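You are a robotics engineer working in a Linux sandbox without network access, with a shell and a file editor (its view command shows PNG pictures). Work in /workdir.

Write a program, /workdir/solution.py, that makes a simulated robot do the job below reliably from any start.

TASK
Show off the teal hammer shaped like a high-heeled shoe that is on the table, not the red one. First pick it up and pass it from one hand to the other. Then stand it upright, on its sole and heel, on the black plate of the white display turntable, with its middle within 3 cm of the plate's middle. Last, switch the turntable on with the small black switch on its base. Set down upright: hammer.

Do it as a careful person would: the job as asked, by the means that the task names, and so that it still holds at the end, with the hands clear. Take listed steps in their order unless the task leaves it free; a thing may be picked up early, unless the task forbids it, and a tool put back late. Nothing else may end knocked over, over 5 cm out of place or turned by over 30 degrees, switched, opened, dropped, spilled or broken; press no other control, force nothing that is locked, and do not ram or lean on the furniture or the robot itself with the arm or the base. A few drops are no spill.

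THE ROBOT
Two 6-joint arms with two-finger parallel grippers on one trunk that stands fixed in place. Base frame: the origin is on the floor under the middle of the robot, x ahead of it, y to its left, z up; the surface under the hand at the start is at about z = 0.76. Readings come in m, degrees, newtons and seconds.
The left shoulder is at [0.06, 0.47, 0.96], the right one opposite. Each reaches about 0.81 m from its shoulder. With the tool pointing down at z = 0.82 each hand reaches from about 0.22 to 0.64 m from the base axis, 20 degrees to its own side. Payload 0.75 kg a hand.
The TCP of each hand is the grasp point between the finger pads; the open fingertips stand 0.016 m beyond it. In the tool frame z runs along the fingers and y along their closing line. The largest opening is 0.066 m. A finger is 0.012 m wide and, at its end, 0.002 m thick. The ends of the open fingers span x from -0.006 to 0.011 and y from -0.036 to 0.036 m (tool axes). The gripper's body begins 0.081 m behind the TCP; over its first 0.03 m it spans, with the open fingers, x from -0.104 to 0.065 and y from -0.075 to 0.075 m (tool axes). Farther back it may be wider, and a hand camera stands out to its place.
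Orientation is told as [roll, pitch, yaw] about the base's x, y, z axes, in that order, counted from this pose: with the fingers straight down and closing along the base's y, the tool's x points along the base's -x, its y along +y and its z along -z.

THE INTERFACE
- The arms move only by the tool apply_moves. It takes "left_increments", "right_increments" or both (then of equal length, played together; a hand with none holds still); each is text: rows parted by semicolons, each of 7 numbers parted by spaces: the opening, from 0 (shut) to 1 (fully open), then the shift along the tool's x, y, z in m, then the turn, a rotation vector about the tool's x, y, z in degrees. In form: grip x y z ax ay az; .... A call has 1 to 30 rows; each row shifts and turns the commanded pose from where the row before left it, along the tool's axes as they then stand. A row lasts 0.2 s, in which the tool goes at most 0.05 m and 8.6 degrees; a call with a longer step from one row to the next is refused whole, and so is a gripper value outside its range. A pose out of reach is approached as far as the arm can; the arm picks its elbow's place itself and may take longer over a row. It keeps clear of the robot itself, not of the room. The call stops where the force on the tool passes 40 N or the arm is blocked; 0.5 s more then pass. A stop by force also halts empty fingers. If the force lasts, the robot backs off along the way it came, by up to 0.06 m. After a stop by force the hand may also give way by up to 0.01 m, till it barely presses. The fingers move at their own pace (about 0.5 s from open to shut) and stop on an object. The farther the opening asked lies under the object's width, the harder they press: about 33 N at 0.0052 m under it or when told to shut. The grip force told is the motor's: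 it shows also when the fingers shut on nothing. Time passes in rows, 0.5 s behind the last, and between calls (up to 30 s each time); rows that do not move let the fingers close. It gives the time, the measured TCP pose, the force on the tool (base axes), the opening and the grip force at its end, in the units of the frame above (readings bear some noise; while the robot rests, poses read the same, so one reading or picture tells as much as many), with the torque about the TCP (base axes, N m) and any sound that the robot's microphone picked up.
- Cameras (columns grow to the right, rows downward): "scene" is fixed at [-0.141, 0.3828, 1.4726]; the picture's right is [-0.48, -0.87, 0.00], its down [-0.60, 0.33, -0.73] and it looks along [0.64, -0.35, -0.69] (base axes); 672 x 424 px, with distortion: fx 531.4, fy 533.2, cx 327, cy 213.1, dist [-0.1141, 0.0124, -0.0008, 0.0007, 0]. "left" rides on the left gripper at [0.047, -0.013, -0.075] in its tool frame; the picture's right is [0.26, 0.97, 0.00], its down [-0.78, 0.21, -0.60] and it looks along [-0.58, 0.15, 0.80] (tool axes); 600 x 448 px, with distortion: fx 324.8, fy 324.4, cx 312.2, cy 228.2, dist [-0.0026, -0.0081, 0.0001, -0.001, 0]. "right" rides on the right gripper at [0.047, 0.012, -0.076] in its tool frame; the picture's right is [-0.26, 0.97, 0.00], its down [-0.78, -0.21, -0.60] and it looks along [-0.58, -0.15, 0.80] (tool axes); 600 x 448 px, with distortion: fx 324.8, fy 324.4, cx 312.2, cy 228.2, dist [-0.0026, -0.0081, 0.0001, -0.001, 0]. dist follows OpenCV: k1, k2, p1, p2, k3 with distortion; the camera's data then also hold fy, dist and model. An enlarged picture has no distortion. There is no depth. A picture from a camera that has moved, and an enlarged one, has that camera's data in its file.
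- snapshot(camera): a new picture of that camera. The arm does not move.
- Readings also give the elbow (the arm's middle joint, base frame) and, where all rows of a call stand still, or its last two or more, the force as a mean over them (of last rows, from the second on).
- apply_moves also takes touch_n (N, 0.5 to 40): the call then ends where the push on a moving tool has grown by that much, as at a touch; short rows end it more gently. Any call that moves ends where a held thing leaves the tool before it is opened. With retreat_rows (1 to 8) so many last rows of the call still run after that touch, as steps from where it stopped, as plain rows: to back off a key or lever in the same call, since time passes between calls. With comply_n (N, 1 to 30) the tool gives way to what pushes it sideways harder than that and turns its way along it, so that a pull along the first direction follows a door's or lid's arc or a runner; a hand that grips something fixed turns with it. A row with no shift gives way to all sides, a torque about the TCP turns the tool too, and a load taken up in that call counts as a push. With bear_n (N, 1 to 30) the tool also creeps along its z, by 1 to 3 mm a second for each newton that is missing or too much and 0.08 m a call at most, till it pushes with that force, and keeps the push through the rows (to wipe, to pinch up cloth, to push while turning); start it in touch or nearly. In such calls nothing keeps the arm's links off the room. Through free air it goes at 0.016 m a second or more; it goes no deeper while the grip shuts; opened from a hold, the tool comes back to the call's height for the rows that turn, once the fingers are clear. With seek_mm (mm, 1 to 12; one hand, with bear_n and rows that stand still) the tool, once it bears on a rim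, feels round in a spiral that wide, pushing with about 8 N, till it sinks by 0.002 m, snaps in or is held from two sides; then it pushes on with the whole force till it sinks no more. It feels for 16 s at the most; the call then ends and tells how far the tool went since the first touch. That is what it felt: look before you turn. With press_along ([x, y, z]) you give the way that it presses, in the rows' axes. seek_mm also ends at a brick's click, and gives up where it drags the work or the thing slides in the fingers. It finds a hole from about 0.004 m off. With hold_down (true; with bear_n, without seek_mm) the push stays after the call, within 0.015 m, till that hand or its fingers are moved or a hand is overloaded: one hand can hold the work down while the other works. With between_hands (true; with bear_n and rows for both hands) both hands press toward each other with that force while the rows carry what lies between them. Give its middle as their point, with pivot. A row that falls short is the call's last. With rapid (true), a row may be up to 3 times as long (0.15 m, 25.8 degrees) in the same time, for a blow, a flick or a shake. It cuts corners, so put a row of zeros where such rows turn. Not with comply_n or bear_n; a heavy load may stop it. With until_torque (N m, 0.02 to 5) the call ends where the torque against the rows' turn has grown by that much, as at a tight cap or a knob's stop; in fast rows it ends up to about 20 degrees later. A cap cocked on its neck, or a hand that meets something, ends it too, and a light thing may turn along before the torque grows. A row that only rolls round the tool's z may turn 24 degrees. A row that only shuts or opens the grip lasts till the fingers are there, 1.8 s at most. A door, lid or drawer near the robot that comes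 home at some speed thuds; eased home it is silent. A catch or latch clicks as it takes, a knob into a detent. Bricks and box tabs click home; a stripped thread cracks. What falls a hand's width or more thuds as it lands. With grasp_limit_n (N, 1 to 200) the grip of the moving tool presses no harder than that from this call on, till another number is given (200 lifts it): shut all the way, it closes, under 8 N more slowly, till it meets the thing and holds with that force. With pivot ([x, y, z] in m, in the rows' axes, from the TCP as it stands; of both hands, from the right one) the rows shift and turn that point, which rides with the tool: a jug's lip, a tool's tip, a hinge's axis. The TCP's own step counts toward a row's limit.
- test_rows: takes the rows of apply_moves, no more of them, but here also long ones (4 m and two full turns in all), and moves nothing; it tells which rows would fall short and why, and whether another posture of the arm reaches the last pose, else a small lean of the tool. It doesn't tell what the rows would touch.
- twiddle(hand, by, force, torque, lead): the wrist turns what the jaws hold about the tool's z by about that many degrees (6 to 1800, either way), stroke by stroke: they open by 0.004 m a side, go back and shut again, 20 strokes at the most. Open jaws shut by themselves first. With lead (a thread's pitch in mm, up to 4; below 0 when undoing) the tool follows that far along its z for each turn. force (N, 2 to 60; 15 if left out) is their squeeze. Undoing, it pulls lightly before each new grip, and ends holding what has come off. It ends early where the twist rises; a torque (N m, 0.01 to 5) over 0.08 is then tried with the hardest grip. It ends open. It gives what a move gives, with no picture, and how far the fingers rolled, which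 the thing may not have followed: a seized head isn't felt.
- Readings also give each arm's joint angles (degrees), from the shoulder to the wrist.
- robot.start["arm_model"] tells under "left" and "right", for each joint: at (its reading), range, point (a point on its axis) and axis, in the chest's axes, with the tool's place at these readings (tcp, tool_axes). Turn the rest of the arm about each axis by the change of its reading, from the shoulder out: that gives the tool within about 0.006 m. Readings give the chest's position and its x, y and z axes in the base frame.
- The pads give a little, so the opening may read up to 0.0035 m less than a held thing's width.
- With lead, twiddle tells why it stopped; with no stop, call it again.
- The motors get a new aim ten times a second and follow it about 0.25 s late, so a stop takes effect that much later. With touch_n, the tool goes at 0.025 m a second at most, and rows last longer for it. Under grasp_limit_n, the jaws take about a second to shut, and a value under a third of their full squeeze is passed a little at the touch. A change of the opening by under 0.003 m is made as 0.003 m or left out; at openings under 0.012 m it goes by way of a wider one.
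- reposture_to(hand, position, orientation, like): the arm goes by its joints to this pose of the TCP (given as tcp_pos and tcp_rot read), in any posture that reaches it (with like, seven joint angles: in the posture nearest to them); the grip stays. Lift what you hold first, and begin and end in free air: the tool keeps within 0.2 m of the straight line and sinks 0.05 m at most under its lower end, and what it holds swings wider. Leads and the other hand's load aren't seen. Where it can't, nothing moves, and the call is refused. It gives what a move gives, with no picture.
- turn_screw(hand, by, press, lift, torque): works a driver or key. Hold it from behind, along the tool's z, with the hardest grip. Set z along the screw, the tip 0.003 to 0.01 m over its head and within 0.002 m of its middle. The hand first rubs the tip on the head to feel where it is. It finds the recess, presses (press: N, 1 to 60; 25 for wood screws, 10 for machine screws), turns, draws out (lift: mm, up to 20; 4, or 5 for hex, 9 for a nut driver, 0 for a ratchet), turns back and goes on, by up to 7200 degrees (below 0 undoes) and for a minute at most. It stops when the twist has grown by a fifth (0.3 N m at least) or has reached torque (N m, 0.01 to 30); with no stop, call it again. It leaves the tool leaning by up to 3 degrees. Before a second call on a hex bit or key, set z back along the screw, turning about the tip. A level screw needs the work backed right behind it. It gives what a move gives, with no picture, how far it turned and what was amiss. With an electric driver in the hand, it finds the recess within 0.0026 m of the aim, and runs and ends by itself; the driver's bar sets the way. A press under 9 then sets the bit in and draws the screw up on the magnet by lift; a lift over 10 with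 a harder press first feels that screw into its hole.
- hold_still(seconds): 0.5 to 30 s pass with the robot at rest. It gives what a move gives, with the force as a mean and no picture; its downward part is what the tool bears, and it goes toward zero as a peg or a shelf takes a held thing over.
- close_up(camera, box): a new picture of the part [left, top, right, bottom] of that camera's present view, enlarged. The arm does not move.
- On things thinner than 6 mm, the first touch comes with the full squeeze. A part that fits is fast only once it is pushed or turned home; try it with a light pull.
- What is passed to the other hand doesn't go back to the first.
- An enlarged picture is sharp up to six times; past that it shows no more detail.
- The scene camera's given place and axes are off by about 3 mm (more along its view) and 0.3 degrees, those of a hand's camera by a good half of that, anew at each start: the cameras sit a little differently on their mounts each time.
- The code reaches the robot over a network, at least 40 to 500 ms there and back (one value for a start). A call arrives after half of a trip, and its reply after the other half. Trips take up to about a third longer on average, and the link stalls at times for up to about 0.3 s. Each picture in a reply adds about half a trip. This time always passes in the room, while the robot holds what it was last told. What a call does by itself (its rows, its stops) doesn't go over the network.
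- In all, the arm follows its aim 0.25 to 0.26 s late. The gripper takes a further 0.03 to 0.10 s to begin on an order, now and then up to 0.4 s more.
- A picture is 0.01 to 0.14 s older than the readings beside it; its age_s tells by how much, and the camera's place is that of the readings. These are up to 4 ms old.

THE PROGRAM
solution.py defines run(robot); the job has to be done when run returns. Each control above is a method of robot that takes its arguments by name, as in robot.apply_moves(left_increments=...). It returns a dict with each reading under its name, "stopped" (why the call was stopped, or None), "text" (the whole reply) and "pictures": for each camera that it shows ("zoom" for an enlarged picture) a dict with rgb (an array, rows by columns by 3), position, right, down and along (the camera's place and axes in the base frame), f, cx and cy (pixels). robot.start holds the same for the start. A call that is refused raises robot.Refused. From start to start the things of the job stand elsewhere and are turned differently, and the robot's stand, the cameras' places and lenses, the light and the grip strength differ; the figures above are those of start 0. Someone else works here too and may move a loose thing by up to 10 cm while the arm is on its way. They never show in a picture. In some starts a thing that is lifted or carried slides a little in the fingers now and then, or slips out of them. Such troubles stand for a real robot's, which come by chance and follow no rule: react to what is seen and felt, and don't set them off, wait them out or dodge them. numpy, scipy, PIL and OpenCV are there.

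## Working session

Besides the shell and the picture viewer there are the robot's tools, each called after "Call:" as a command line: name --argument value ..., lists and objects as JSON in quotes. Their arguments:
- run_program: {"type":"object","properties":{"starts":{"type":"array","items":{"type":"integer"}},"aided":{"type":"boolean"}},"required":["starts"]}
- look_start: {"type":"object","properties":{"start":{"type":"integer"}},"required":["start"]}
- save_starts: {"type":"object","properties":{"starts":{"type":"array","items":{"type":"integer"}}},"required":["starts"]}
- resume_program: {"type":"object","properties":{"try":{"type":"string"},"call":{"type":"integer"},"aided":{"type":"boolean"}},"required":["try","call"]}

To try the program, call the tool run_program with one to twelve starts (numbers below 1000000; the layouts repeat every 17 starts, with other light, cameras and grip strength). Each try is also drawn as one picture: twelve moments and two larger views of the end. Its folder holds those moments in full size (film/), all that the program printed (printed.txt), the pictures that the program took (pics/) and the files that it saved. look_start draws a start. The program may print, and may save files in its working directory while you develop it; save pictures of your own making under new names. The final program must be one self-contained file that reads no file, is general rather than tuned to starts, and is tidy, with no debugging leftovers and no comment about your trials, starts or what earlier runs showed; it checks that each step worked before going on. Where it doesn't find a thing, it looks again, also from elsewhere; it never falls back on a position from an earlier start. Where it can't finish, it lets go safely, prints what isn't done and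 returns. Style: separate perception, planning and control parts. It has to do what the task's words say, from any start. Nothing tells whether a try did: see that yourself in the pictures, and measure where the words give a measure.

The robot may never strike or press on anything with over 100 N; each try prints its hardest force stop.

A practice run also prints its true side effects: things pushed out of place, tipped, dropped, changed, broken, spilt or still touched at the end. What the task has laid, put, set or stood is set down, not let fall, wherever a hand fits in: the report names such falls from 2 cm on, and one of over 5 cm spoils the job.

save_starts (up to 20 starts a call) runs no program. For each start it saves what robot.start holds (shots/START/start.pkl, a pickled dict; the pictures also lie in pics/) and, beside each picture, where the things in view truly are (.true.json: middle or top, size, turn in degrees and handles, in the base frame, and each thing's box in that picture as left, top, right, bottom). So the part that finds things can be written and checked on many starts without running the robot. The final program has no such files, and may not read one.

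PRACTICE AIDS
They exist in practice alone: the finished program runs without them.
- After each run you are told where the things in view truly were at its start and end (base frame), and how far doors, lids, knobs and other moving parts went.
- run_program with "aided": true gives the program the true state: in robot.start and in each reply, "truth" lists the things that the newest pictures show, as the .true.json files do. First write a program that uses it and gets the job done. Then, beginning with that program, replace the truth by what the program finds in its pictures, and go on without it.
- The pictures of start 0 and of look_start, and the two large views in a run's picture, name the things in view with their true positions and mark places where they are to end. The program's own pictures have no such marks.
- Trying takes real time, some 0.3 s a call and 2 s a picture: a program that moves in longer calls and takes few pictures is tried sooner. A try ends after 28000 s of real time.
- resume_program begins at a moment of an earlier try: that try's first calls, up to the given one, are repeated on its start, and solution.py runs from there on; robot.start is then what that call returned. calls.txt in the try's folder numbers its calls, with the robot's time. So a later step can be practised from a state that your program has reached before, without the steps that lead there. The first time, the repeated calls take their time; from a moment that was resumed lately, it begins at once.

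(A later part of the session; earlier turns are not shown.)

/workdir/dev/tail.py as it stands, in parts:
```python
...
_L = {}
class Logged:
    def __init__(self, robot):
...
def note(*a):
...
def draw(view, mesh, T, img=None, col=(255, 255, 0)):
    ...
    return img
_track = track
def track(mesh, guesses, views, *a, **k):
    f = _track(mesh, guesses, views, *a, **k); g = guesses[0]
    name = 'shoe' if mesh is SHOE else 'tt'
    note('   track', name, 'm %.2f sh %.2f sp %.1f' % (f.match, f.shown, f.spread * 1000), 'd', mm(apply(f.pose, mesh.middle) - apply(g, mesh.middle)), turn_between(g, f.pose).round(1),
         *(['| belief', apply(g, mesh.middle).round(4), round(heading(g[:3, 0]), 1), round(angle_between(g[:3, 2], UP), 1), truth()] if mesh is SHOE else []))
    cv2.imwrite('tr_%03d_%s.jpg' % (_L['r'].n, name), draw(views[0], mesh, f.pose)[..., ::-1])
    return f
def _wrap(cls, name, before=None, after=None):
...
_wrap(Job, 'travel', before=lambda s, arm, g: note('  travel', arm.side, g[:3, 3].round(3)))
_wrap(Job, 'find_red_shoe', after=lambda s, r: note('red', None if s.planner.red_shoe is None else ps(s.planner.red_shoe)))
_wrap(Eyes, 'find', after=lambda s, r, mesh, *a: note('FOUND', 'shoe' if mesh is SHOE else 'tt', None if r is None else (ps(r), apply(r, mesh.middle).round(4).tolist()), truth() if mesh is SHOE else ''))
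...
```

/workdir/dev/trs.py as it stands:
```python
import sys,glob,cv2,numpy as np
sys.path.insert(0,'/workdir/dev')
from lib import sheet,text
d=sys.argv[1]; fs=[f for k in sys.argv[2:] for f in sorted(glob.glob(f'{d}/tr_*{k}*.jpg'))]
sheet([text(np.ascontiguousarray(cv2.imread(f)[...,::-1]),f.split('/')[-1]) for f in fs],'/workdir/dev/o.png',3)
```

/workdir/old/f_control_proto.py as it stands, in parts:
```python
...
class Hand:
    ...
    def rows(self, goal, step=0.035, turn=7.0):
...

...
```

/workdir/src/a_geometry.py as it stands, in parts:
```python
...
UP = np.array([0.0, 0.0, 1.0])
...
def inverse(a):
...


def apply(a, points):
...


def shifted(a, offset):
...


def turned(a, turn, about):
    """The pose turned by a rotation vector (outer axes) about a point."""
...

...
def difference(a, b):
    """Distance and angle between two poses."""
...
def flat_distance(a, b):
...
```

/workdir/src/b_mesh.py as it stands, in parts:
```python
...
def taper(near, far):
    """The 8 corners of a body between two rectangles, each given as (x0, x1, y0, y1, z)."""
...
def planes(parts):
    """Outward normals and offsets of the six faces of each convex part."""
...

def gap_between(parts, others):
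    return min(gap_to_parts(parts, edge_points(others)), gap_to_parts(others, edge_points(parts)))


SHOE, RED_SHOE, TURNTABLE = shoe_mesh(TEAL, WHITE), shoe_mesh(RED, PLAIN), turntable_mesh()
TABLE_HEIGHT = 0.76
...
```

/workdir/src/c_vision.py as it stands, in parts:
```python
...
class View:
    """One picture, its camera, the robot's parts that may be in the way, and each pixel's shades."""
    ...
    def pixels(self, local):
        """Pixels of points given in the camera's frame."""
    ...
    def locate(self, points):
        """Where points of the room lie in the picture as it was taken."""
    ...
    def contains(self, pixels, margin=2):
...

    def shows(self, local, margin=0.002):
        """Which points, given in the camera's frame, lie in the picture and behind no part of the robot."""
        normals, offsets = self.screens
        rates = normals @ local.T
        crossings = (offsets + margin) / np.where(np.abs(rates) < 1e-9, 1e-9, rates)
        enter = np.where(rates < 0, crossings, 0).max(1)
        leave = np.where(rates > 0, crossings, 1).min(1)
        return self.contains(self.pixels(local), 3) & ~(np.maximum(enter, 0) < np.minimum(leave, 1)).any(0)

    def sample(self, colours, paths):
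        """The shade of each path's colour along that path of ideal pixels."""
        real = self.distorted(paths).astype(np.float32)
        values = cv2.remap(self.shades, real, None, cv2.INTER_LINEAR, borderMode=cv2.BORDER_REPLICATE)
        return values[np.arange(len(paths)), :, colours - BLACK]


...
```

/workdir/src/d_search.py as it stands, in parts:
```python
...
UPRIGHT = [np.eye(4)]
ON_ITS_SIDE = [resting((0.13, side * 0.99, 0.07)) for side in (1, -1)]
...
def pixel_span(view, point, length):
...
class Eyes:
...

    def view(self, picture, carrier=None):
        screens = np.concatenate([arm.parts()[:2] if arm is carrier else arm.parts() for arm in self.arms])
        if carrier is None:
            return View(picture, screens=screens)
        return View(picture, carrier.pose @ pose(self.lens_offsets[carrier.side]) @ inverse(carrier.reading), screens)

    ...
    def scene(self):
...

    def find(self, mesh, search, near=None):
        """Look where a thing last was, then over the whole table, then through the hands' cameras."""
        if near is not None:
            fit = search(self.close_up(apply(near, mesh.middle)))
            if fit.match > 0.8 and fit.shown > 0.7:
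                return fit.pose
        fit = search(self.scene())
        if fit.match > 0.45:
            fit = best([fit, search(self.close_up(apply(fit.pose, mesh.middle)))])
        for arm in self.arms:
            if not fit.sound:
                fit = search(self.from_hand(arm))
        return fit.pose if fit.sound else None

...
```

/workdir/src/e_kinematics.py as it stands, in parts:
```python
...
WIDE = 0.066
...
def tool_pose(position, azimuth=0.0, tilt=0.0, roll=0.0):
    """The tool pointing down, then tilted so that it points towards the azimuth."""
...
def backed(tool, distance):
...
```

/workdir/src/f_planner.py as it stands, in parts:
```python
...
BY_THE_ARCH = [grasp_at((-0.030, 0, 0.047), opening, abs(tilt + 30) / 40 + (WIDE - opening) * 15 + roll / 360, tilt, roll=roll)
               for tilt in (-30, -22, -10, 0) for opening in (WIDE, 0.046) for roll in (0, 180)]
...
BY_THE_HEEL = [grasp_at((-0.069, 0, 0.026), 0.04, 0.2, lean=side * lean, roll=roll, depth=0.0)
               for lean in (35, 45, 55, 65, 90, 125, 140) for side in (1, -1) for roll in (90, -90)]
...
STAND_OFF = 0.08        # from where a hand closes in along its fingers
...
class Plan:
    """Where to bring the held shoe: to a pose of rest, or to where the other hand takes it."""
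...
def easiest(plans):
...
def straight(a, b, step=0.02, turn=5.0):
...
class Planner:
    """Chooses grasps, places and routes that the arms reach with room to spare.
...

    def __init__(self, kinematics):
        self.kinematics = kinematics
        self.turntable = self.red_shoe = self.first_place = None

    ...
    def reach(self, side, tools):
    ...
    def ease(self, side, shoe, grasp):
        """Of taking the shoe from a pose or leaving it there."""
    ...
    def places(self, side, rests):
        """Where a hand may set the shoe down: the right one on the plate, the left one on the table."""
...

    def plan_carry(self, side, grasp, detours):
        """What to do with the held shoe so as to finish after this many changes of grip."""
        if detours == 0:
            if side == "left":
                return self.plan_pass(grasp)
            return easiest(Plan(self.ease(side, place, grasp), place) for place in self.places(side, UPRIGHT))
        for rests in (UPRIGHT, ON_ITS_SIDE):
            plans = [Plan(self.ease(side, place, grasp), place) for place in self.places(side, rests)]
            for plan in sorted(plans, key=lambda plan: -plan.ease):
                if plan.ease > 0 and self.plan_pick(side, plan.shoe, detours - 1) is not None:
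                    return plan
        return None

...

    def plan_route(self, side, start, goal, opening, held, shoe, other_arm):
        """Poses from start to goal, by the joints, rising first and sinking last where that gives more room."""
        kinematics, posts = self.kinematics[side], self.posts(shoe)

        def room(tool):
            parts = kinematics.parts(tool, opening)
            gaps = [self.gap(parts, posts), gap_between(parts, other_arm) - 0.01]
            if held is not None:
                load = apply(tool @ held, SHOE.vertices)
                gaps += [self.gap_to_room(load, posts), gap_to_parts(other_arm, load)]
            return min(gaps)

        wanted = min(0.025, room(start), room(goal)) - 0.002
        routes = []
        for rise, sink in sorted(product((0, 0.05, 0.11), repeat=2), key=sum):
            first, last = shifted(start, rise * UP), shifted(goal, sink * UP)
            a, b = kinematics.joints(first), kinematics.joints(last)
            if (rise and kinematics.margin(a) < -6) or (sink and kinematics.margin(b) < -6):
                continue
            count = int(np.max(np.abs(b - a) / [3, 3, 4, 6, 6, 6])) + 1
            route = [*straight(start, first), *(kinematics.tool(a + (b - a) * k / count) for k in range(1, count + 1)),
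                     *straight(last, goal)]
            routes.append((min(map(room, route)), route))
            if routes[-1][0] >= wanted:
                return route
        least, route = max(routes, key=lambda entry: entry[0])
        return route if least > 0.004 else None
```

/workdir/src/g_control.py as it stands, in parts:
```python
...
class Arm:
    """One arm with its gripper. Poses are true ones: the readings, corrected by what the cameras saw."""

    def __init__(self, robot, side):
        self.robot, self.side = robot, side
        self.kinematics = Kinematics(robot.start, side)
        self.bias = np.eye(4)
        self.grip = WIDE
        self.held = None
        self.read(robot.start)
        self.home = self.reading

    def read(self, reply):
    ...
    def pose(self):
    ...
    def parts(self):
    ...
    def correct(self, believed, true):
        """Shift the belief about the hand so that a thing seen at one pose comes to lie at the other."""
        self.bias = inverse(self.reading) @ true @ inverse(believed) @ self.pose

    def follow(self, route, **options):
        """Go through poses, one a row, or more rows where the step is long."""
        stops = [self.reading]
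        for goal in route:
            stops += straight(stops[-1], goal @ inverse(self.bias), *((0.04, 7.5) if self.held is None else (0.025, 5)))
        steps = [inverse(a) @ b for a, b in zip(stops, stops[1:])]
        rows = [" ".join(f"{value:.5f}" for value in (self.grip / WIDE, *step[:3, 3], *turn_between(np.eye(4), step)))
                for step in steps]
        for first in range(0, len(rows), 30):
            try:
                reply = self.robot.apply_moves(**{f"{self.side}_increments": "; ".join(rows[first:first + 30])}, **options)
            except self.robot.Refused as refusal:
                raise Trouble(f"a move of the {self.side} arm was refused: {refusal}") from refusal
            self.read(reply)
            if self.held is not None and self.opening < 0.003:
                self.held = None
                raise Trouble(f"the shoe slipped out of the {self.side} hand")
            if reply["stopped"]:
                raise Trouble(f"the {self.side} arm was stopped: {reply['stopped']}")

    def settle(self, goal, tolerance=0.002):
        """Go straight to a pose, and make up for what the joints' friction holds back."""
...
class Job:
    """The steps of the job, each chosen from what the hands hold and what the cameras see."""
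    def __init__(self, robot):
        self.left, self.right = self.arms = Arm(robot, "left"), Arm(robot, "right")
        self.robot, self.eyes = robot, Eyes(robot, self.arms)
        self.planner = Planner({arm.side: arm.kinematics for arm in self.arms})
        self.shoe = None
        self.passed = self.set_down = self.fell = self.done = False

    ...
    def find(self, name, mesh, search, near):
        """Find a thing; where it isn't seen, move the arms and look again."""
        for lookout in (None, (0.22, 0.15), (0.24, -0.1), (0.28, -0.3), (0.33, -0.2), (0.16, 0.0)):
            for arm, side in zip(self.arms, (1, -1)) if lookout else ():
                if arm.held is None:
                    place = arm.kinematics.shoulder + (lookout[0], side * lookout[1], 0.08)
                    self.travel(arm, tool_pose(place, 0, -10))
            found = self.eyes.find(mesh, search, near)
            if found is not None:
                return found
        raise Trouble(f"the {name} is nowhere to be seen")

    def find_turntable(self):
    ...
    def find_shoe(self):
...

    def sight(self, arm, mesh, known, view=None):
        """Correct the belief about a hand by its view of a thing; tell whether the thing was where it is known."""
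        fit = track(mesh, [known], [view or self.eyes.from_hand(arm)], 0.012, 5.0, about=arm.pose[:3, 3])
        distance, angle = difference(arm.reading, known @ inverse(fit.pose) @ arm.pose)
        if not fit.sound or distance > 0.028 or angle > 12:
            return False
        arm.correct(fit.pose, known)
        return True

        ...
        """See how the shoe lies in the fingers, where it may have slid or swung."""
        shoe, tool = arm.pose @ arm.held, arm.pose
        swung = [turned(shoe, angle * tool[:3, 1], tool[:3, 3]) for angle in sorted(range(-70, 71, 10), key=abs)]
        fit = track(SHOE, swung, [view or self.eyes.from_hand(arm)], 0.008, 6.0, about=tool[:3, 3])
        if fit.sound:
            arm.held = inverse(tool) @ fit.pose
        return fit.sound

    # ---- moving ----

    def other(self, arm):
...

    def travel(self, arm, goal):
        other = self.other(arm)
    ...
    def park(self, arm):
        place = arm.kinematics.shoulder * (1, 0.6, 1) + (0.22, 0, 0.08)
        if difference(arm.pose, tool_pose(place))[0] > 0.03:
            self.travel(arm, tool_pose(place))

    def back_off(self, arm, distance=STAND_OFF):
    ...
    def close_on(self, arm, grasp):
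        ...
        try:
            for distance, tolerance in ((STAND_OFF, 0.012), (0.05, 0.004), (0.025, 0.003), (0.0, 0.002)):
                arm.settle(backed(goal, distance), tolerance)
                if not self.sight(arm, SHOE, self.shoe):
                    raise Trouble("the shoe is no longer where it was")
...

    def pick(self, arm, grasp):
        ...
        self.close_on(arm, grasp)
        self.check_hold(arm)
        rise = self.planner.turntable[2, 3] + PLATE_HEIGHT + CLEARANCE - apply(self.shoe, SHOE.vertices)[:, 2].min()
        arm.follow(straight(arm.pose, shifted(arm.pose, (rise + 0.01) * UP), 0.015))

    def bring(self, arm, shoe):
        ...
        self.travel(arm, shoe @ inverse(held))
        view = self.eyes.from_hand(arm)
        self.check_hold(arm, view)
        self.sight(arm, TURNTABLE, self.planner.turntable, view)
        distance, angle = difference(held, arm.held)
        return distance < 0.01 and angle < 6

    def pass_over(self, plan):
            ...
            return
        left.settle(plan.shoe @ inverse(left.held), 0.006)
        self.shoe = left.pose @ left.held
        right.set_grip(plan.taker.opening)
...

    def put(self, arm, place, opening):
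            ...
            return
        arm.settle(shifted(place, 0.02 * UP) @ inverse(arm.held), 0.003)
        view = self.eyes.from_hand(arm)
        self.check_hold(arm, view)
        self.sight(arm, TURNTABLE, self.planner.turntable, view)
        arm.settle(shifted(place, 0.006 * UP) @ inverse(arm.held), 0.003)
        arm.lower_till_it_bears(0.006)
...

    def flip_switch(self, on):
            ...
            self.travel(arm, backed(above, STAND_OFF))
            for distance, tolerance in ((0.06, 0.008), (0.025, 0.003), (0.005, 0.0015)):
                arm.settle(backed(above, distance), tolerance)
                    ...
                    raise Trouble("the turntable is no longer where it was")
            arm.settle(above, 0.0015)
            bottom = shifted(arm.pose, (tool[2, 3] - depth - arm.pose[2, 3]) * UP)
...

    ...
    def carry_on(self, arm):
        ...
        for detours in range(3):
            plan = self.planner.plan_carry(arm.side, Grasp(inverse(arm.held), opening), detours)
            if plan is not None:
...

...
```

View /workdir/dev/o.png

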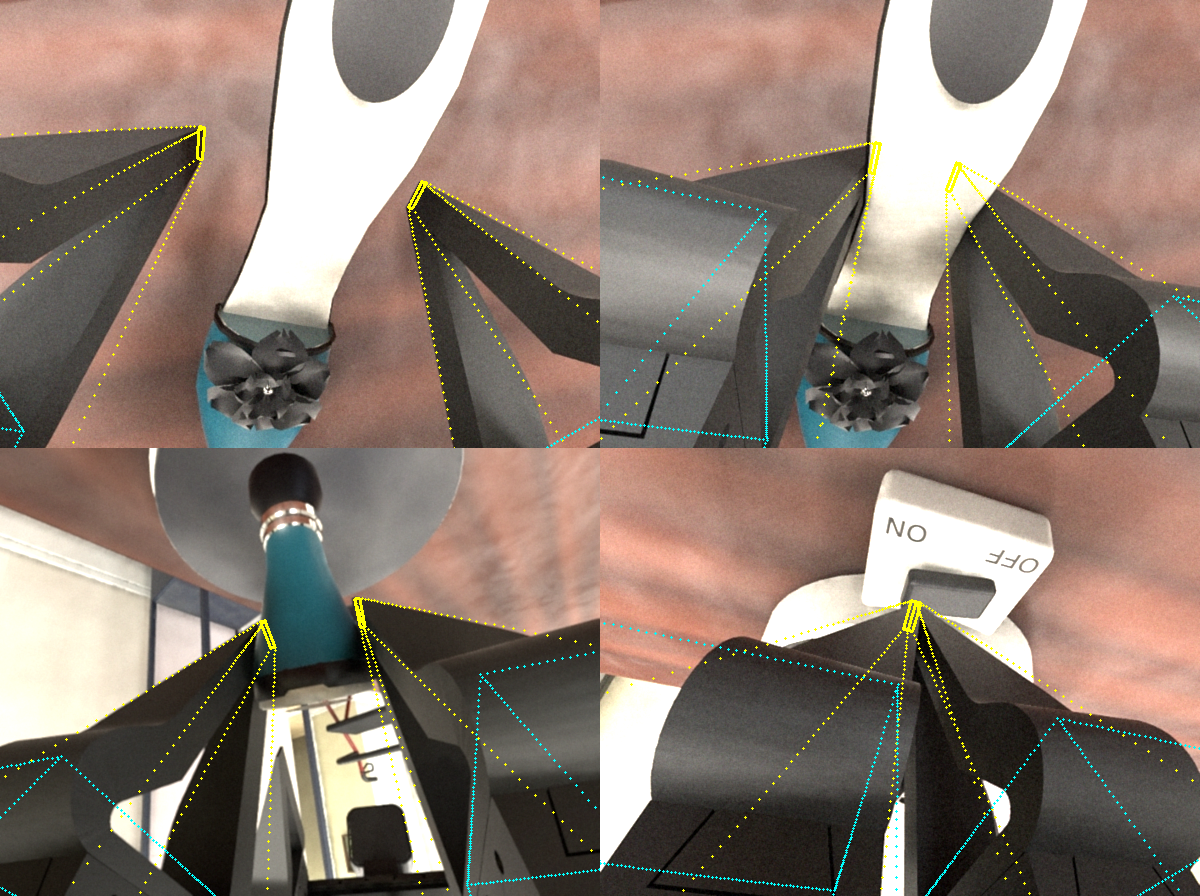

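```bash
cd /workdir && python3 - <<'E'
s=open('src/b_mesh.py').read()
s=s.replace('''def gap_between(''','''def screened(faces, points, margin):
    """Which points are hidden from the origin by convex parts, given by their planes."""
    normals, offsets = faces
    rates = normals @ points.T
    crossings = (offsets + margin) / np.where(np.abs(rates) < 1e-9, 1e-9, rates)
    enter = np.where(rates < 0, crossings, 0).max(1, initial=0)
    leave = np.where(rates < 0, 1, crossings).min(1, initial=1)
    return (enter < leave).any(0)


def gap_between(''')
s=s.replace('''SHOE, RED_SHOE, TURNTABLE =''','''SHOE_PARTS = np.array([taper((-80, -58, -11, 11, 0), (-83, -55, -14, 14, 74)),
                       taper((-5, 15, -18, 18, 10), (-65, -50, -15, 15, 70)),
                       taper((10, 78, -19, 19, 0), (8, 45, -20, 20, 33))]) / 1000
SHOE, RED_SHOE, TURNTABLE =''')
open('src/b_mesh.py','w').write(s)

s=open('src/c_vision.py').read()
a=s.index("    def shows(self"); b=s.index("    def sample(")
s=s[:a]+'''    def shows(self, local):
        """Which points, given in the camera's frame, lie in the picture with nothing known in the way."""
        return self.contains(self.pixels(local), 3) & ~screened(self.screens, local, 0.002)

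'''+s[b:]
open('src/c_vision.py','w').write(s)

s=open('src/d_search.py').read()
a=s.index("    def view(self, picture"); b=s.index("    def find(self")
s=s[:a]+'''    def view(self, picture, carrier=None, shoe=None):
        """A picture from the scene camera or a carrying arm's, with the arms and perhaps the shoe in the way."""
        screens = [arm.parts()[:2] if arm is carrier else arm.parts() for arm in self.arms]
        screens = np.concatenate(screens if shoe is None else [*screens, apply(shoe, SHOE_PARTS)])
        if carrier is None:
            return View(picture, screens=screens)
        return View(picture, carrier.pose @ pose(self.lens_offsets[carrier.side]) @ inverse(carrier.reading), screens)

    def picture(self, camera):
        return self.robot.snapshot(camera=camera)["pictures"][camera]

    def enlarged(self, point, radius=0.12):
        size = self.overview.size
        half = size / size[1] * min(pixel_span(self.overview, point, radius), size[1] / 2 - 1)
        middle = np.clip(self.overview.locate(point), half, size - half)
        box = [int(value) for value in (*(middle - half), *(middle + half))]
        return self.robot.close_up(camera="scene", box=box)["pictures"]["zoom"]

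    def from_hand(self, arm):
        return self.view(self.picture(arm.side), arm)

    def close_up(self, point):
        return self.view(self.enlarged(point))

'''+s[b:]
s=s.replace("search(self.scene())",'search(self.view(self.picture("scene")))')
open('src/d_search.py','w').write(s)

s=open('src/f_planner.py').read()
s=s.replace('''    def __init__(self, kinematics):
        self.kinematics = kinematics
''','''    def __init__(self, kinematics, eye):
        self.kinematics, self.eye = kinematics, eye
''')
s=s.replace('''    def plan_carry(self, side, grasp, detours):''','''    def plan_carry(self, side, grasp, detours, now=None):''')
s=s.replace('''            return easiest(Plan(self.ease(side, place, grasp), place) for place in self.places(side, UPRIGHT))
''','''            return easiest(self.plan_put(side, grasp, place, now) for place in self.places(side, UPRIGHT))
''')
s=s.replace('''[Plan(self.ease(side, place, grasp), place) for place in self.places(side, rests)]''','''[self.plan_put(side, grasp, place, now) for place in self.places(side, rests)]''')
s=s.replace('''    def plan_carry(''','''    def plan_put(self, side, grasp, place, now):
        turn = 0.0 if now is None else difference(now, place)[1]
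        return Plan(self.ease(side, place, grasp) * np.exp(-turn / 120), place)

    def plan_carry(''')
s=s.replace('''    def plan_route(''','''    def lookouts(self, side):
        """Poses high over the table in front of an arm's shoulder."""
        shoulder = self.kinematics[side].shoulder
        return [tool_pose(shoulder + (ahead, -np.sign(shoulder[1]) * inwards, 0.08))
                for ahead, inwards in ((0.22, 0.17), (0.26, 0.0), (0.24, -0.14), (0.34, 0.24), (0.17, 0.3))]

    def plan_parking(self, side, now, shoe):
        """A pose that hides as little of the things from the scene camera as may be; None where the present one will do."""
        things = [apply(self.turntable, TURNTABLE.vertices[::4]), apply(self.turntable, (0, 0, 0.11))[None]]
        sights = np.concatenate(things if shoe is None else [*things, apply(shoe, SHOE.vertices[::6])]) - self.eye

        def hides(tool):
            return screened(planes(self.kinematics[side].parts(tool, WIDE) - self.eye), sights, 0.015).sum()

        spots = self.lookouts(side)[:3]
        spot = min(spots, key=hides)
        there = any(difference(now, other)[0] < 0.04 and hides(other) <= hides(spot) for other in spots)
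        return None if there else spot

    def plan_route(''')
open('src/f_planner.py','w').write(s)

s=open('src/g_control.py').read()
s=s.replace('''    """One arm with its gripper. Poses are true ones: the readings, corrected by what the cameras saw."""
''','''    """One arm with its gripper. Poses are true ones: the readings, corrected by what the cameras saw."""
    # A joint that turns round only starts to follow once its aim has gone this much farther.
    SLACK = np.array([0.2, 1.4, 0.65, 0.3, 0.45, 0.3])
''')
s=s.replace('''        self.grip = WIDE
        self.held = None
        self.read(robot.start)
        self.home = self.reading
''','''        self.grip = WIDE
        self.held = None
        self.lead = np.zeros(6)
        self.read(robot.start)
''')
s=s.replace('''    def follow(self, route, **options):
        """Go through poses, one a row, or more rows where the step is long."""
        stops = [self.reading]
        for goal in route:
            stops += straight(stops[-1], goal @ inverse(self.bias), *((0.04, 7.5) if self.held is None else (0.025, 5)))
''','''    def aims(self, route):
        """The poses to command, from the present one on: each joint is led the way it turns."""
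        joints = [self.kinematics.joints(tool) for tool in (self.reading, *(goal @ inverse(self.bias) for goal in route))]
        aims = [self.kinematics.tool(joints[0] + self.lead * self.SLACK)]
        for before, after in zip(joints, joints[1:]):
            self.lead = np.clip(self.lead + (after - before) / 0.25, -0.5, 0.5)
            aims.append(self.kinematics.tool(after + self.lead * self.SLACK))
        return aims

    def follow(self, route):
        """Go through poses, one a row, or more rows where the step is long."""
        first, *aims = self.aims(route)
        stops = [first]
        for aim in aims:
            stops += straight(stops[-1], aim, *((0.04, 7.5) if self.held is None else (0.028, 6.0)))
''')
s=s.replace('''"; ".join(rows[first:first + 30])}, **options)''','''"; ".join(rows[first:first + 30])})''')
s=s.replace('''Planner({arm.side: arm.kinematics for arm in self.arms})''','''Planner({arm.side: arm.kinematics for arm in self.arms}, self.eyes.overview.pose[:3, 3])''')
s=s.replace('''        for lookout in (None, (0.22, 0.15), (0.24, -0.1), (0.28, -0.3), (0.33, -0.2), (0.16, 0.0)):
            for arm, side in zip(self.arms, (1, -1)) if lookout else ():
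                if arm.held is None:
                    place = arm.kinematics.shoulder + (lookout[0], side * lookout[1], 0.08)
                    self.travel(arm, tool_pose(place, 0, -10))
''','''        for lookouts in ((), *zip(self.planner.lookouts("left"), self.planner.lookouts("right"))):
            for arm, lookout in zip(self.arms, lookouts):
                if arm.held is None:
                    self.travel(arm, lookout)
''')
a=s.index("    def sight(self"); b=s.index("    # ---- moving")
s=s[:a]+'''    def sight(self, arm, mesh, known, view=None, doubt=1.0):
        """Correct the belief about a hand by its view of a thing; tell whether the thing was where it is known."""
        fit = track(mesh, [known], [view or self.eyes.from_hand(arm)], 0.012 * doubt, 5.0 * doubt, arm.pose[:3, 3])
        return fit.sound and arm.correct(fit.pose, known)

    def check_hold(self, arm):
        """See how the shoe lies in the fingers, where it may have slid or swung."""
        shoe, tool = arm.pose @ arm.held, arm.pose
        swung = [turned(shoe, angle * tool[:3, 1], tool[:3, 3]) for angle in sorted(range(-70, 71, 10), key=abs)]
        fit = track(SHOE, swung, [self.eyes.from_hand(arm)], 0.006, 4.0, tool[:3, 3])
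        if fit.sound:
            arm.held = inverse(tool) @ fit.pose

    def watch(self, arm, watcher=None):
        """Correct the belief about a hand by seeing the shoe in it from outside."""
        shoe, views = arm.pose @ arm.held, []
        if watcher is not None:
            picture = self.eyes.picture(watcher.side)
            if self.sight(watcher, TURNTABLE, self.planner.turntable, self.eyes.view(picture, watcher, shoe)):
                views.append(self.eyes.view(picture, watcher))
        views.append(self.eyes.close_up(apply(shoe, SHOE.middle)))
        fit = track(SHOE, [shoe], views, 0.01, 4.0, arm.pose[:3, 3])
        return fit.sound and arm.correct(shoe, fit.pose)

'''+s[b:]
s=s.replace('''        """Shift the belief about the hand so that a thing seen at one pose comes to lie at the other."""
        self.bias = inverse(self.reading) @ true @ inverse(believed) @ self.pose
''','''        """Shift the belief about the hand so that a thing comes to lie at its true pose, if that is credible."""
        bias = inverse(self.reading) @ true @ inverse(believed) @ self.pose
        distance, angle = difference(np.eye(4), bias)
        if distance < 0.028 and angle < 12:
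            self.bias = bias
        return self.bias is bias
''')
s=s.replace('''        place = arm.kinematics.shoulder * (1, 0.6, 1) + (0.22, 0, 0.08)
        if difference(arm.pose, tool_pose(place))[0] > 0.03:
            self.travel(arm, tool_pose(place))
''','''        spot = self.planner.plan_parking(arm.side, arm.pose, self.shoe)
        if spot is not None:
            self.travel(arm, spot)
''')
s=s.replace('''            for distance, tolerance in ((STAND_OFF, 0.012), (0.05, 0.004), (0.025, 0.003), (0.0, 0.002)):
                arm.settle(backed(goal, distance), tolerance)
                if not self.sight(arm, SHOE, self.shoe):''','''            for distance, tolerance, doubt in ((STAND_OFF, 0.012, 1), (0.05, 0.005, 0.6), (0.025, 0.003, 0.4), (0, 0.002, 0.3)):
                arm.settle(backed(goal, distance), tolerance)
                if not self.sight(arm, SHOE, self.shoe, doubt=doubt):''')
s=s.replace('''        view = self.eyes.from_hand(arm)
        self.check_hold(arm, view)
        self.sight(arm, TURNTABLE, self.planner.turntable, view)
        distance, angle''','''        self.check_hold(arm)
        distance, angle''')
s=s.replace('''        left.settle(plan.shoe @ inverse(left.held), 0.006)
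''','''        self.watch(left)
        left.settle(plan.shoe @ inverse(left.held), 0.006)
''')
s=s.replace('''        arm.settle(shifted(place, 0.02 * UP) @ inverse(arm.held), 0.003)
        view = self.eyes.from_hand(arm)
        self.check_hold(arm, view)
        self.sight(arm, TURNTABLE, self.planner.turntable, view)
''','''        watcher = self.other(arm) if flat_distance(self.other(arm).pose[:3, 3], place[:3, 3]) < 0.15 else None
        self.watch(arm, watcher)
        arm.settle(shifted(place, 0.018 * UP) @ inverse(arm.held), 0.004)
        self.check_hold(arm)
        self.watch(arm, watcher)
''')
s=s.replace('''        self.check_hold(arm)
        self.park(self.other(arm))
''','''        self.check_hold(arm)
''')
s=s.replace("opening), detours)","opening), detours, arm.pose @ arm.held)")
s=s.replace("((0.06, 0.008), (0.025, 0.003), (0.005, 0.0015))","((0.06, 0.008), (0.03, 0.004), (0.01, 0.003))").replace("arm.settle(above, 0.0015)","arm.settle(above, 0.002)")
open('src/g_control.py','w').write(s)

s=open('dev/tail.py').read()
s=s.replace("_wrap(Job, 'find_red_shoe'","_wrap(Job, 'watch', before=lambda s, *a: note('  watch'))\n_wrap(Job, 'find_red_shoe'")
s=s.replace("""    cv2.imwrite('tr_%03d_%s.jpg' % (_L['r'].n, name), draw(views[0], mesh, f.pose)[..., ::-1])""","""    for k, v in enumerate(views): cv2.imwrite('tr_%03d_%s%d.jpg' % (_L['r'].n, name, k), draw(v, mesh, f.pose)[..., ::-1])
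    with open('tracks.pkl', 'ab') as o: _pickle.dump((_L['r'].n, name, f.pose, f.match, [v.made for v in views]), o)""")
s=s.replace("_track = track","_wrapv = View.__init__\ndef _vinit(self, *a, **k): _wrapv(self, *a, **k); self.made = (a, k)\nView.__init__ = _vinit\n_track = track")
open('dev/tail.py','w').write(s)
E
cat > dev/e4.py <<'E'
def run(robot):
    job = Job(robot); L = job.left
    job.find_turntable(); job.find_shoe(); job.park(job.right)
    for k in range(3):
        try:
            g = BY_THE_ARCH[0]; job.travel(L, backed(job.shoe @ g.tool, 0.08)); L.settle(backed(job.shoe @ g.tool, 0.03), 0.005)
            if job.sight(L, SHOE, job.shoe): break
            job.back_off(L); job.park(L); job.find_shoe()
        except Trouble: pass
    job.back_off(L)
    for az, tilt, pt, ds in [(0, 36, (-0.068, 0, 0.066), (0.08, 0.04, 0.01)), (-40, 45, (-0.068, 0, 0.05), (0.08, 0.04)), (-90, 50, (-0.05, 0, 0.04), (0.09, 0.05)), (-90, 25, (-0.04, 0, 0.04), (0.09,)),
                             (-140, 35, (-0.04, 0, 0.04), (0.09,)), (50, 45, (-0.068, 0, 0.05), (0.08, 0.04)), (90, 40, (-0.03, 0, 0.04), (0.1, 0.06))]:
        T = job.shoe @ tool_pose(pt, az, tilt)
        if job.planner.reach('left', [backed(T, d) for d in ds]) < 0: note('skip', az); continue
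        try:
            job.travel(L, backed(T, 0.1))
            for d in ds:
                L.settle(backed(T, d), 0.005); job.sight(L, SHOE, job.shoe)
            job.back_off(L, 0.1 - d)
        except Trouble: pass
    job.park(L)
    for i, g in enumerate(BY_THE_HEEL): note(i, round(job.planner.ease('left', job.shoe, g), 2), round(max(job.planner.ease('left', p, g) for p in job.planner.places('left', ON_ITS_SIDE)), 2))
E
python3 dev/build.py dev/e4.py dev/tail.py
```

```text
(no output)
```

Call:
run_program --starts '[6]' --aided true

```text
start 6: the program ran to its end; ended at 94 s after 51 calls; force stops 0; side effects: none; picture: runs/011_start6/film.png
truly, at the start (base frame, m): shoe hammer middle [0.394, 0.372, 0.798], turned 0.0 degrees; turntable top top [0.47, 0.05, 0.801], turned 180.0 degrees; turntable switch middle [0.375, 0.051, 0.784], turned to -10.0 degrees (shut -10.0, open 10.0); turntable plate middle [0.47, 0.05, 0.797], turned to 0.0 degrees (shut 0.0, open 360.0); display turntable middle [0.45, 0.05, 0.776], turned 180.0 degrees; shoe hammer middle [0.326, -0.21, 0.798], turned 0.0 degrees; stock box lid middle [0.52, 0.745, 0.815], turned -98.0 degrees
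truly, at the end (base frame, m): shoe hammer middle [0.394, 0.372, 0.798], turned 0.0 degrees; turntable top top [0.47, 0.05, 0.801], turned 180.0 degrees; turntable switch middle [0.375, 0.051, 0.784], turned to -10.0 degrees (shut -10.0, open 10.0); shoe hammer middle [0.326, -0.21, 0.798], turned 0.0 degrees; stock box lid middle [0.4, -0.476, 0.815], turned -89.0 degrees; stock box middle [0.4, -0.476, 0.79], turned -89.0 degrees; turntable plate middle [0.47, 0.05, 0.797], turned to 0.0 degrees (shut 0.0, open 360.0); display turntable middle [0.45, 0.05, 0.776], turned 180.0 degrees
truly, parts that move: turntable switch turns from -10 (shut) to 10 (open) degrees: -10 at the start, -10 to -10 on the way, -10 at the end; turntable plate turns from 0 (shut) to 360 (open) degrees: 0 at the start, 0 to 0 on the way, 0 at the end
```

```bash
cd /workdir && cut -c1-150 runs/011_start6/notes.txt; python3 dev/trs.py runs/011_start6 shoe; python3 -c "
import cv2; i=cv2.imread('/workdir/dev/o.png'); cv2.imwrite('/workdir/dev/o.png', cv2.resize(i,None,fx=.9,fy=.9))"
```

```text
  0   0.0 lens left [-3.5  2.2  0.5]
  0   0.0 lens right [-0.3  0.8 -2.5]
  2   0.0 FOUND tt ('[0.4648 0.0536 0.7591] [  0.   -0.1 179.9]', [0.4449, 0.0537, 0.7796]) 
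  4   0.0 FOUND shoe ('[0.3908 0.3739 0.7591] [ 0.   0.  -0.9]', [0.3919, 0.3739, 0.7977]) TRUE [0.394, 0.372, 0.798] yaw 0.0 tilt 0
  4   0.0   travel right [ 0.28 -0.3   1.04]
  5   8.9       move right 25 miss [-0.9 -1.2  0.3] [ 0.5 -0.1  0.2] op 0.0661 F [10.4, 8.3, 6.3] 
  5   8.9   travel left [0.4   0.374 0.867]
  6  12.9       move left 16 miss [-0.6 -0.7 -3.3] [-0.1  0.2 -0.1] op 0.0661 F [-16.2, 3.4, 0.5] 
  7  14.4       move left 3 miss [1.5 0.1 2.9] [0.1 0.2 0.2] op 0.0661 F [3.3, -0.4, 6.7] 
  8  14.4    track shoe m 0.98 sh 0.68 sp 0.9 d [1.9 0.7 1.2] [0.6 1.3 2.7] | belief [0.3919 0.3739 0.7977] -0.9 0.0 TRUE [0.394, 0.372, 0.798] yaw 0.
  8  14.4    bias left [1.3 0.4 2.7] [-0.9 -1.3  2.6]
  9  17.0       move left 5 miss [-1.7  0.3 -7.5] [ 0.4  0.8 -0.2] op 0.0661 F [-4.2, 1.3, -6.4] 
  9  17.0   travel left [0.264 0.376 0.906]
 10  22.4       move left 23 miss [1.6 1.5 5.4] [-0.2 -1.4  0.5] op 0.0661 F [9.5, -7.3, 1.0] 
 11  23.9       move left 2 miss [-2.8 -0.9 -1.3] [ 0.1 -0.2 -0.1] op 0.0661 F [-3.4, 0.5, 4.4] 
 12  23.9    track shoe m 0.87 sh 1.00 sp 4.6 d [ 4.9 10.  -0.5] [ 2.1 -0.7  1.5] | belief [0.3919 0.3739 0.7977] -0.9 0.0 TRUE [0.394, 0.372, 0.798] 
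 12  23.9    bias left [ 3.3 -3.1 -1.3] [ 1.7 -0.6  2.6]
 13  25.9       move left 3 miss [ 1.2 -1.4  0.1] [-0.3  0.5 -0. ] op 0.0661 F [-10.0, 4.4, 3.5] 
 14  25.9    track shoe m 0.91 sh 1.00 sp 3.3 d [3.4 0.9 3. ] [ 0.4 -1.8  0.5] | belief [0.3919 0.3739 0.7977] -0.9 0.0 TRUE [0.394, 0.372, 0.798] yaw
 14  25.9    bias left [ 4.7 -2.8 -2.2] [2.3 1.2 2.8]
 15  27.6       move left 2 miss [-0.6  0.7 -0.4] [ 0.  -0.1  0.2] op 0.0661 F [-8.3, 5.0, 4.6] 
 16  27.6    track shoe m 0.73 sh 1.00 sp 3.0 d [ 4.7 -1.4 -0.1] [-0.4 -0.1 -0.6] | belief [0.3919 0.3739 0.7977] -0.9 0.0 TRUE [0.394, 0.372, 0.798] 
 16  27.6    bias left [ 8.2 -2.2 -5.2] [1.6 1.3 2.5]
 17  30.0       move left 5 miss [2.1 2.2 0.1] [ 0.5 -0.2 -0.2] op 0.0661 F [3.1, -0.7, -10.3] 
 17  30.0   travel left [0.269 0.421 0.88 ]
 19  38.6       move left 34 miss [-0.6 -3.1  2. ] [-0.4 -0.2 -0.4] op 0.0661 F [-1.1, 0.0, 7.5] 
 20  39.8       move left 2 miss [0.1 0.5 0.2] [-0.1  0.5  0.3] op 0.0661 F [-10.5, 0.5, 2.3] 
 21  39.8    track shoe m 0.79 sh 1.00 sp 4.7 d [-4.2 -6.9 -2.3] [-0.9  1.3 -1.4] | belief [0.3919 0.3739 0.7977] -0.9 0.0 TRUE [0.394, 0.372, 0.798] 
 21  39.8    bias left [ 8.4  1.3 -6.1] [-0.4  0.8  2.7]
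 22  42.0       move left 3 miss [ 1.2 -0.7 -1.4] [ 0.1 -0.1 -0. ] op 0.0661 F [-9.6, -0.1, 7.1] 
 23  42.0    track shoe m 0.69 sh 0.96 sp 3.5 d [1.2 2.3 1.9] [-0.4 -0.5 -0.1] | belief [0.3919 0.3739 0.7977] -0.9 0.0 TRUE [0.394, 0.372, 0.798] yaw
 23  42.0    bias left [ 8.5 -1.4 -4.6] [-0.5  1.5  2.6]
 24  44.4       move left 4 miss [-1.2 -0.7  1.1] [-0.4 -0.3 -0. ] op 0.0661 F [11.6, 4.6, -5.5] 
 24  44.4   travel left [0.342 0.451 0.863]
 25  48.4       move left 16 miss [-0.9 -0.9 -1.2] [0.1 0.6 0.2] op 0.0661 F [-9.9, -5.4, 3.1] 
 26  49.5       move left 1 miss [0.7 1.8 1.3] [ 0.  -0.1 -0.2] op 0.0661 F [2.1, 2.6, 6.2] 
 27  49.5    track shoe m 0.88 sh 1.00 sp 2.7 d [4.7 3.6 0.6] [-2.5 -0.1  0.3] | belief [0.3919 0.3739 0.7977] -0.9 0.0 TRUE [0.394, 0.372, 0.798] yaw
 27  49.5    bias left [ 3.2 -5.7 -1.3] [-0.2  3.9  2.7]
 28  51.2       move left 2 miss [-0.4  0.9  0.7] [ 0.2 -0.3 -0.1] op 0.0661 F [3.3, 3.1, 6.3] 
 29  51.2    track shoe m 0.81 sh 0.95 sp 2.2 d [ 0.9 -0.5  1.5] [-1.6 -0.1 -0.1] | belief [0.3919 0.3739 0.7977] -0.9 0.0 TRUE [0.394, 0.372, 0.798] 
 29  51.2    bias left [ 3.1 -6.6 -0.7] [-0.3  5.5  2.5]
 30  53.2       move left 3 miss [-0.8 -3.2 -4. ] [-0.7  1.   0.1] op 0.0661 F [-1.2, -1.7, -10.2] 
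 30  53.2   travel left [0.352 0.417 0.89 ]
 31  56.3       move left 11 miss [-0.6  1.4  0.8] [ 0.8 -0.8 -0.1] op 0.0661 F [1.7, 0.3, 6.7] 
 32  57.3       move left 1 miss [ 0.   1.3 -0.2] [-0.1 -0.1 -0. ] op 0.0661 F [-0.6, 0.6, 6.2] 
 33  57.3    track shoe m 0.98 sh 0.92 sp 2.3 d [-4.4  3.9 -2.8] [3.2 1.1 0.4] | belief [0.3919 0.3739 0.7977] -0.9 0.0 TRUE [0.394, 0.372, 0.798] yaw
 33  57.3    bias left [ 3.9 -3.7 -1.1] [-1.1  2.3  3.4]
 34  59.0       move left 1 miss [-0.6 -0.5 -2.4] [-0.1  0.5  0.3] op 0.0661 F [0.8, -0.6, -10.2] 
 34  59.0   travel left [0.395 0.411 0.881]
 35  61.8       move left 10 miss [1.1 0.3 2.6] [ 0.4 -0.4 -0.1] op 0.0661 F [-15.7, -0.4, 1.1] 
 36  63.0       move left 1 miss [ 1.  -1.5 -0.5] [-0.1 -0.1 -0.2] op 0.0661 F [2.5, 0.0, 6.4] 
 37  63.0    track shoe m 0.97 sh 0.55 sp 4.3 d [6.  0.6 2.4] [-0.9 -1.1  0.1] | belief [0.3919 0.3739 0.7977] -0.9 0.0 TRUE [0.394, 0.372, 0.798] yaw
 37  63.0    bias left [ 1.3 -5.2  3.2] [0.1 2.1 2.7]
 38  64.5       move left 1 miss [-1.2  0.5 -0.6] [-0.   0.5 -0.1] op 0.0661 F [-9.7, -0.2, -3.7] 
 38  64.5   travel left [0.277 0.321 0.88 ]
 40  77.0       move left 53 miss [ 1.9 -0.1  2.9] [ 0.4 -0.8  0.3] op 0.0661 F [-0.6, -2.6, 5.8] 
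 41  78.2       move left 2 miss [0.9 1.4 0.7] [ 0.1 -0.1  0.2] op 0.0661 F [0.3, -2.7, 6.7] 
 42  78.2    track shoe m 0.75 sh 1.00 sp 4.5 d [ 8.2  2.3 -4.1] [0.  1.4 1.6] | belief [0.3919 0.3739 0.7977] -0.9 0.0 TRUE [0.394, 0.372, 0.798] yaw
 42  78.2    bias left [ 4.4  4.1 -2.4] [2.1 1.2 3. ]
 43  80.2       move left 3 miss [-1.  -0.9 -0.7] [-0.1  0.1 -0.3] op 0.0661 F [-5.6, 5.3, 5.7] 
 44  80.2    track shoe m 0.88 sh 0.84 sp 3.4 d [-1.   0.2  0.4] [ 0.5 -0.   0.1] | belief [0.3919 0.3739 0.7977] -0.9 0.0 TRUE [0.394, 0.372, 0.798] 
 44  80.2    bias left [ 4.   3.4 -1.7] [2.3 1.6 2.8]
 45  82.3       move left 4 miss [ 0.6  2.5 -4.4] [0.4 0.2 0.1] op 0.0661 F [0.3, 2.1, -10.3] 
 45  82.3   travel left [0.36  0.31  0.876]
 46  85.2       move left 10 miss [-1.1 -2.1 -0.3] [-0.3  0.4 -0.3] op 0.0661 F [-9.7, 10.2, 1.7] 
 47  85.2    track shoe m 0.95 sh 0.74 sp 4.4 d [ 0.7 -5.9  1.7] [ 0.6 -0.5 -1.5] | belief [0.3919 0.3739 0.7977] -0.9 0.0 TRUE [0.394, 0.372, 0.798] 
 47  85.2    bias left [0.3 1.7 2.6] [1.  2.2 2. ]
 48  87.0       move left 2 miss [ 0.5 -1.5  1.6] [-0.2 -0.2  0.3] op 0.0661 F [2.2, -2.6, 5.1] 
 49  87.0    track shoe m 0.81 sh 0.67 sp 2.7 d [0.2 1.3 0. ] [-0.1 -0.1 -0.1] | belief [0.3919 0.3739 0.7977] -0.9 0.0 TRUE [0.394, 0.372, 0.798] yaw
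 49  87.0    bias left [1.4 1.8 1.7] [0.9 2.1 2. ]
 50  88.9       move left 3 miss [-1.7  3.9 -5.7] [0.7 0.7 0. ] op 0.0661 F [-0.5, 0.8, -8.8] 
 50  88.9   travel left [0.28 0.3  1.04]
 51  93.8       move left 20 miss [-1.9 -1.7  4.8] [-0.5 -0.6 -0.2] op 0.0661 F [9.5, -9.6, 5.9] 
 51  93.8 0 0.67 -0.2
 51  93.8 1 0.66 -0.02
 51  93.8 2 0.66 -0.05
 51  93.8 3 0.67 -0.62
 51  93.8 4 0.59 -0.07
 51  93.8 5 -0.42 -0.03
 51  93.8 6 -0.4 -0.01
 51  93.8 7 0.6 -0.17
 51  93.8 8 0.42 -0.11
 51  93.8 9 -2.38 -0.02
 51  93.8 10 -2.36 -0.01
 51  93.8 11 0.21 -0.0
 51  93.8 12 -0.82 -0.0
 51  93.8 13 -4.22 -0.01
 51  93.8 14 -4.21 -0.16
 51  93.8 15 -0.08 -0.17
 51  93.8 16 -3.62 -0.1
 51  93.8 17 -7.96 -0.07
 51  93.8 18 -7.95 -0.24
 51  93.8 19 -0.53 -0.23
 51  93.8 20 -1.22 -0.02
 51  93.8 21 -1.27 -0.12
 51  93.8 22 -1.06 -0.04
 51  93.8 23 -1.0 -0.04
 51  93.8 24 -1.66 -0.06
 51  93.8 25 -1.7 -0.06
 51  93.8 26 -1.57 -0.05
 51  93.8 27 -1.53 -0.07
 51  93.8 END
```

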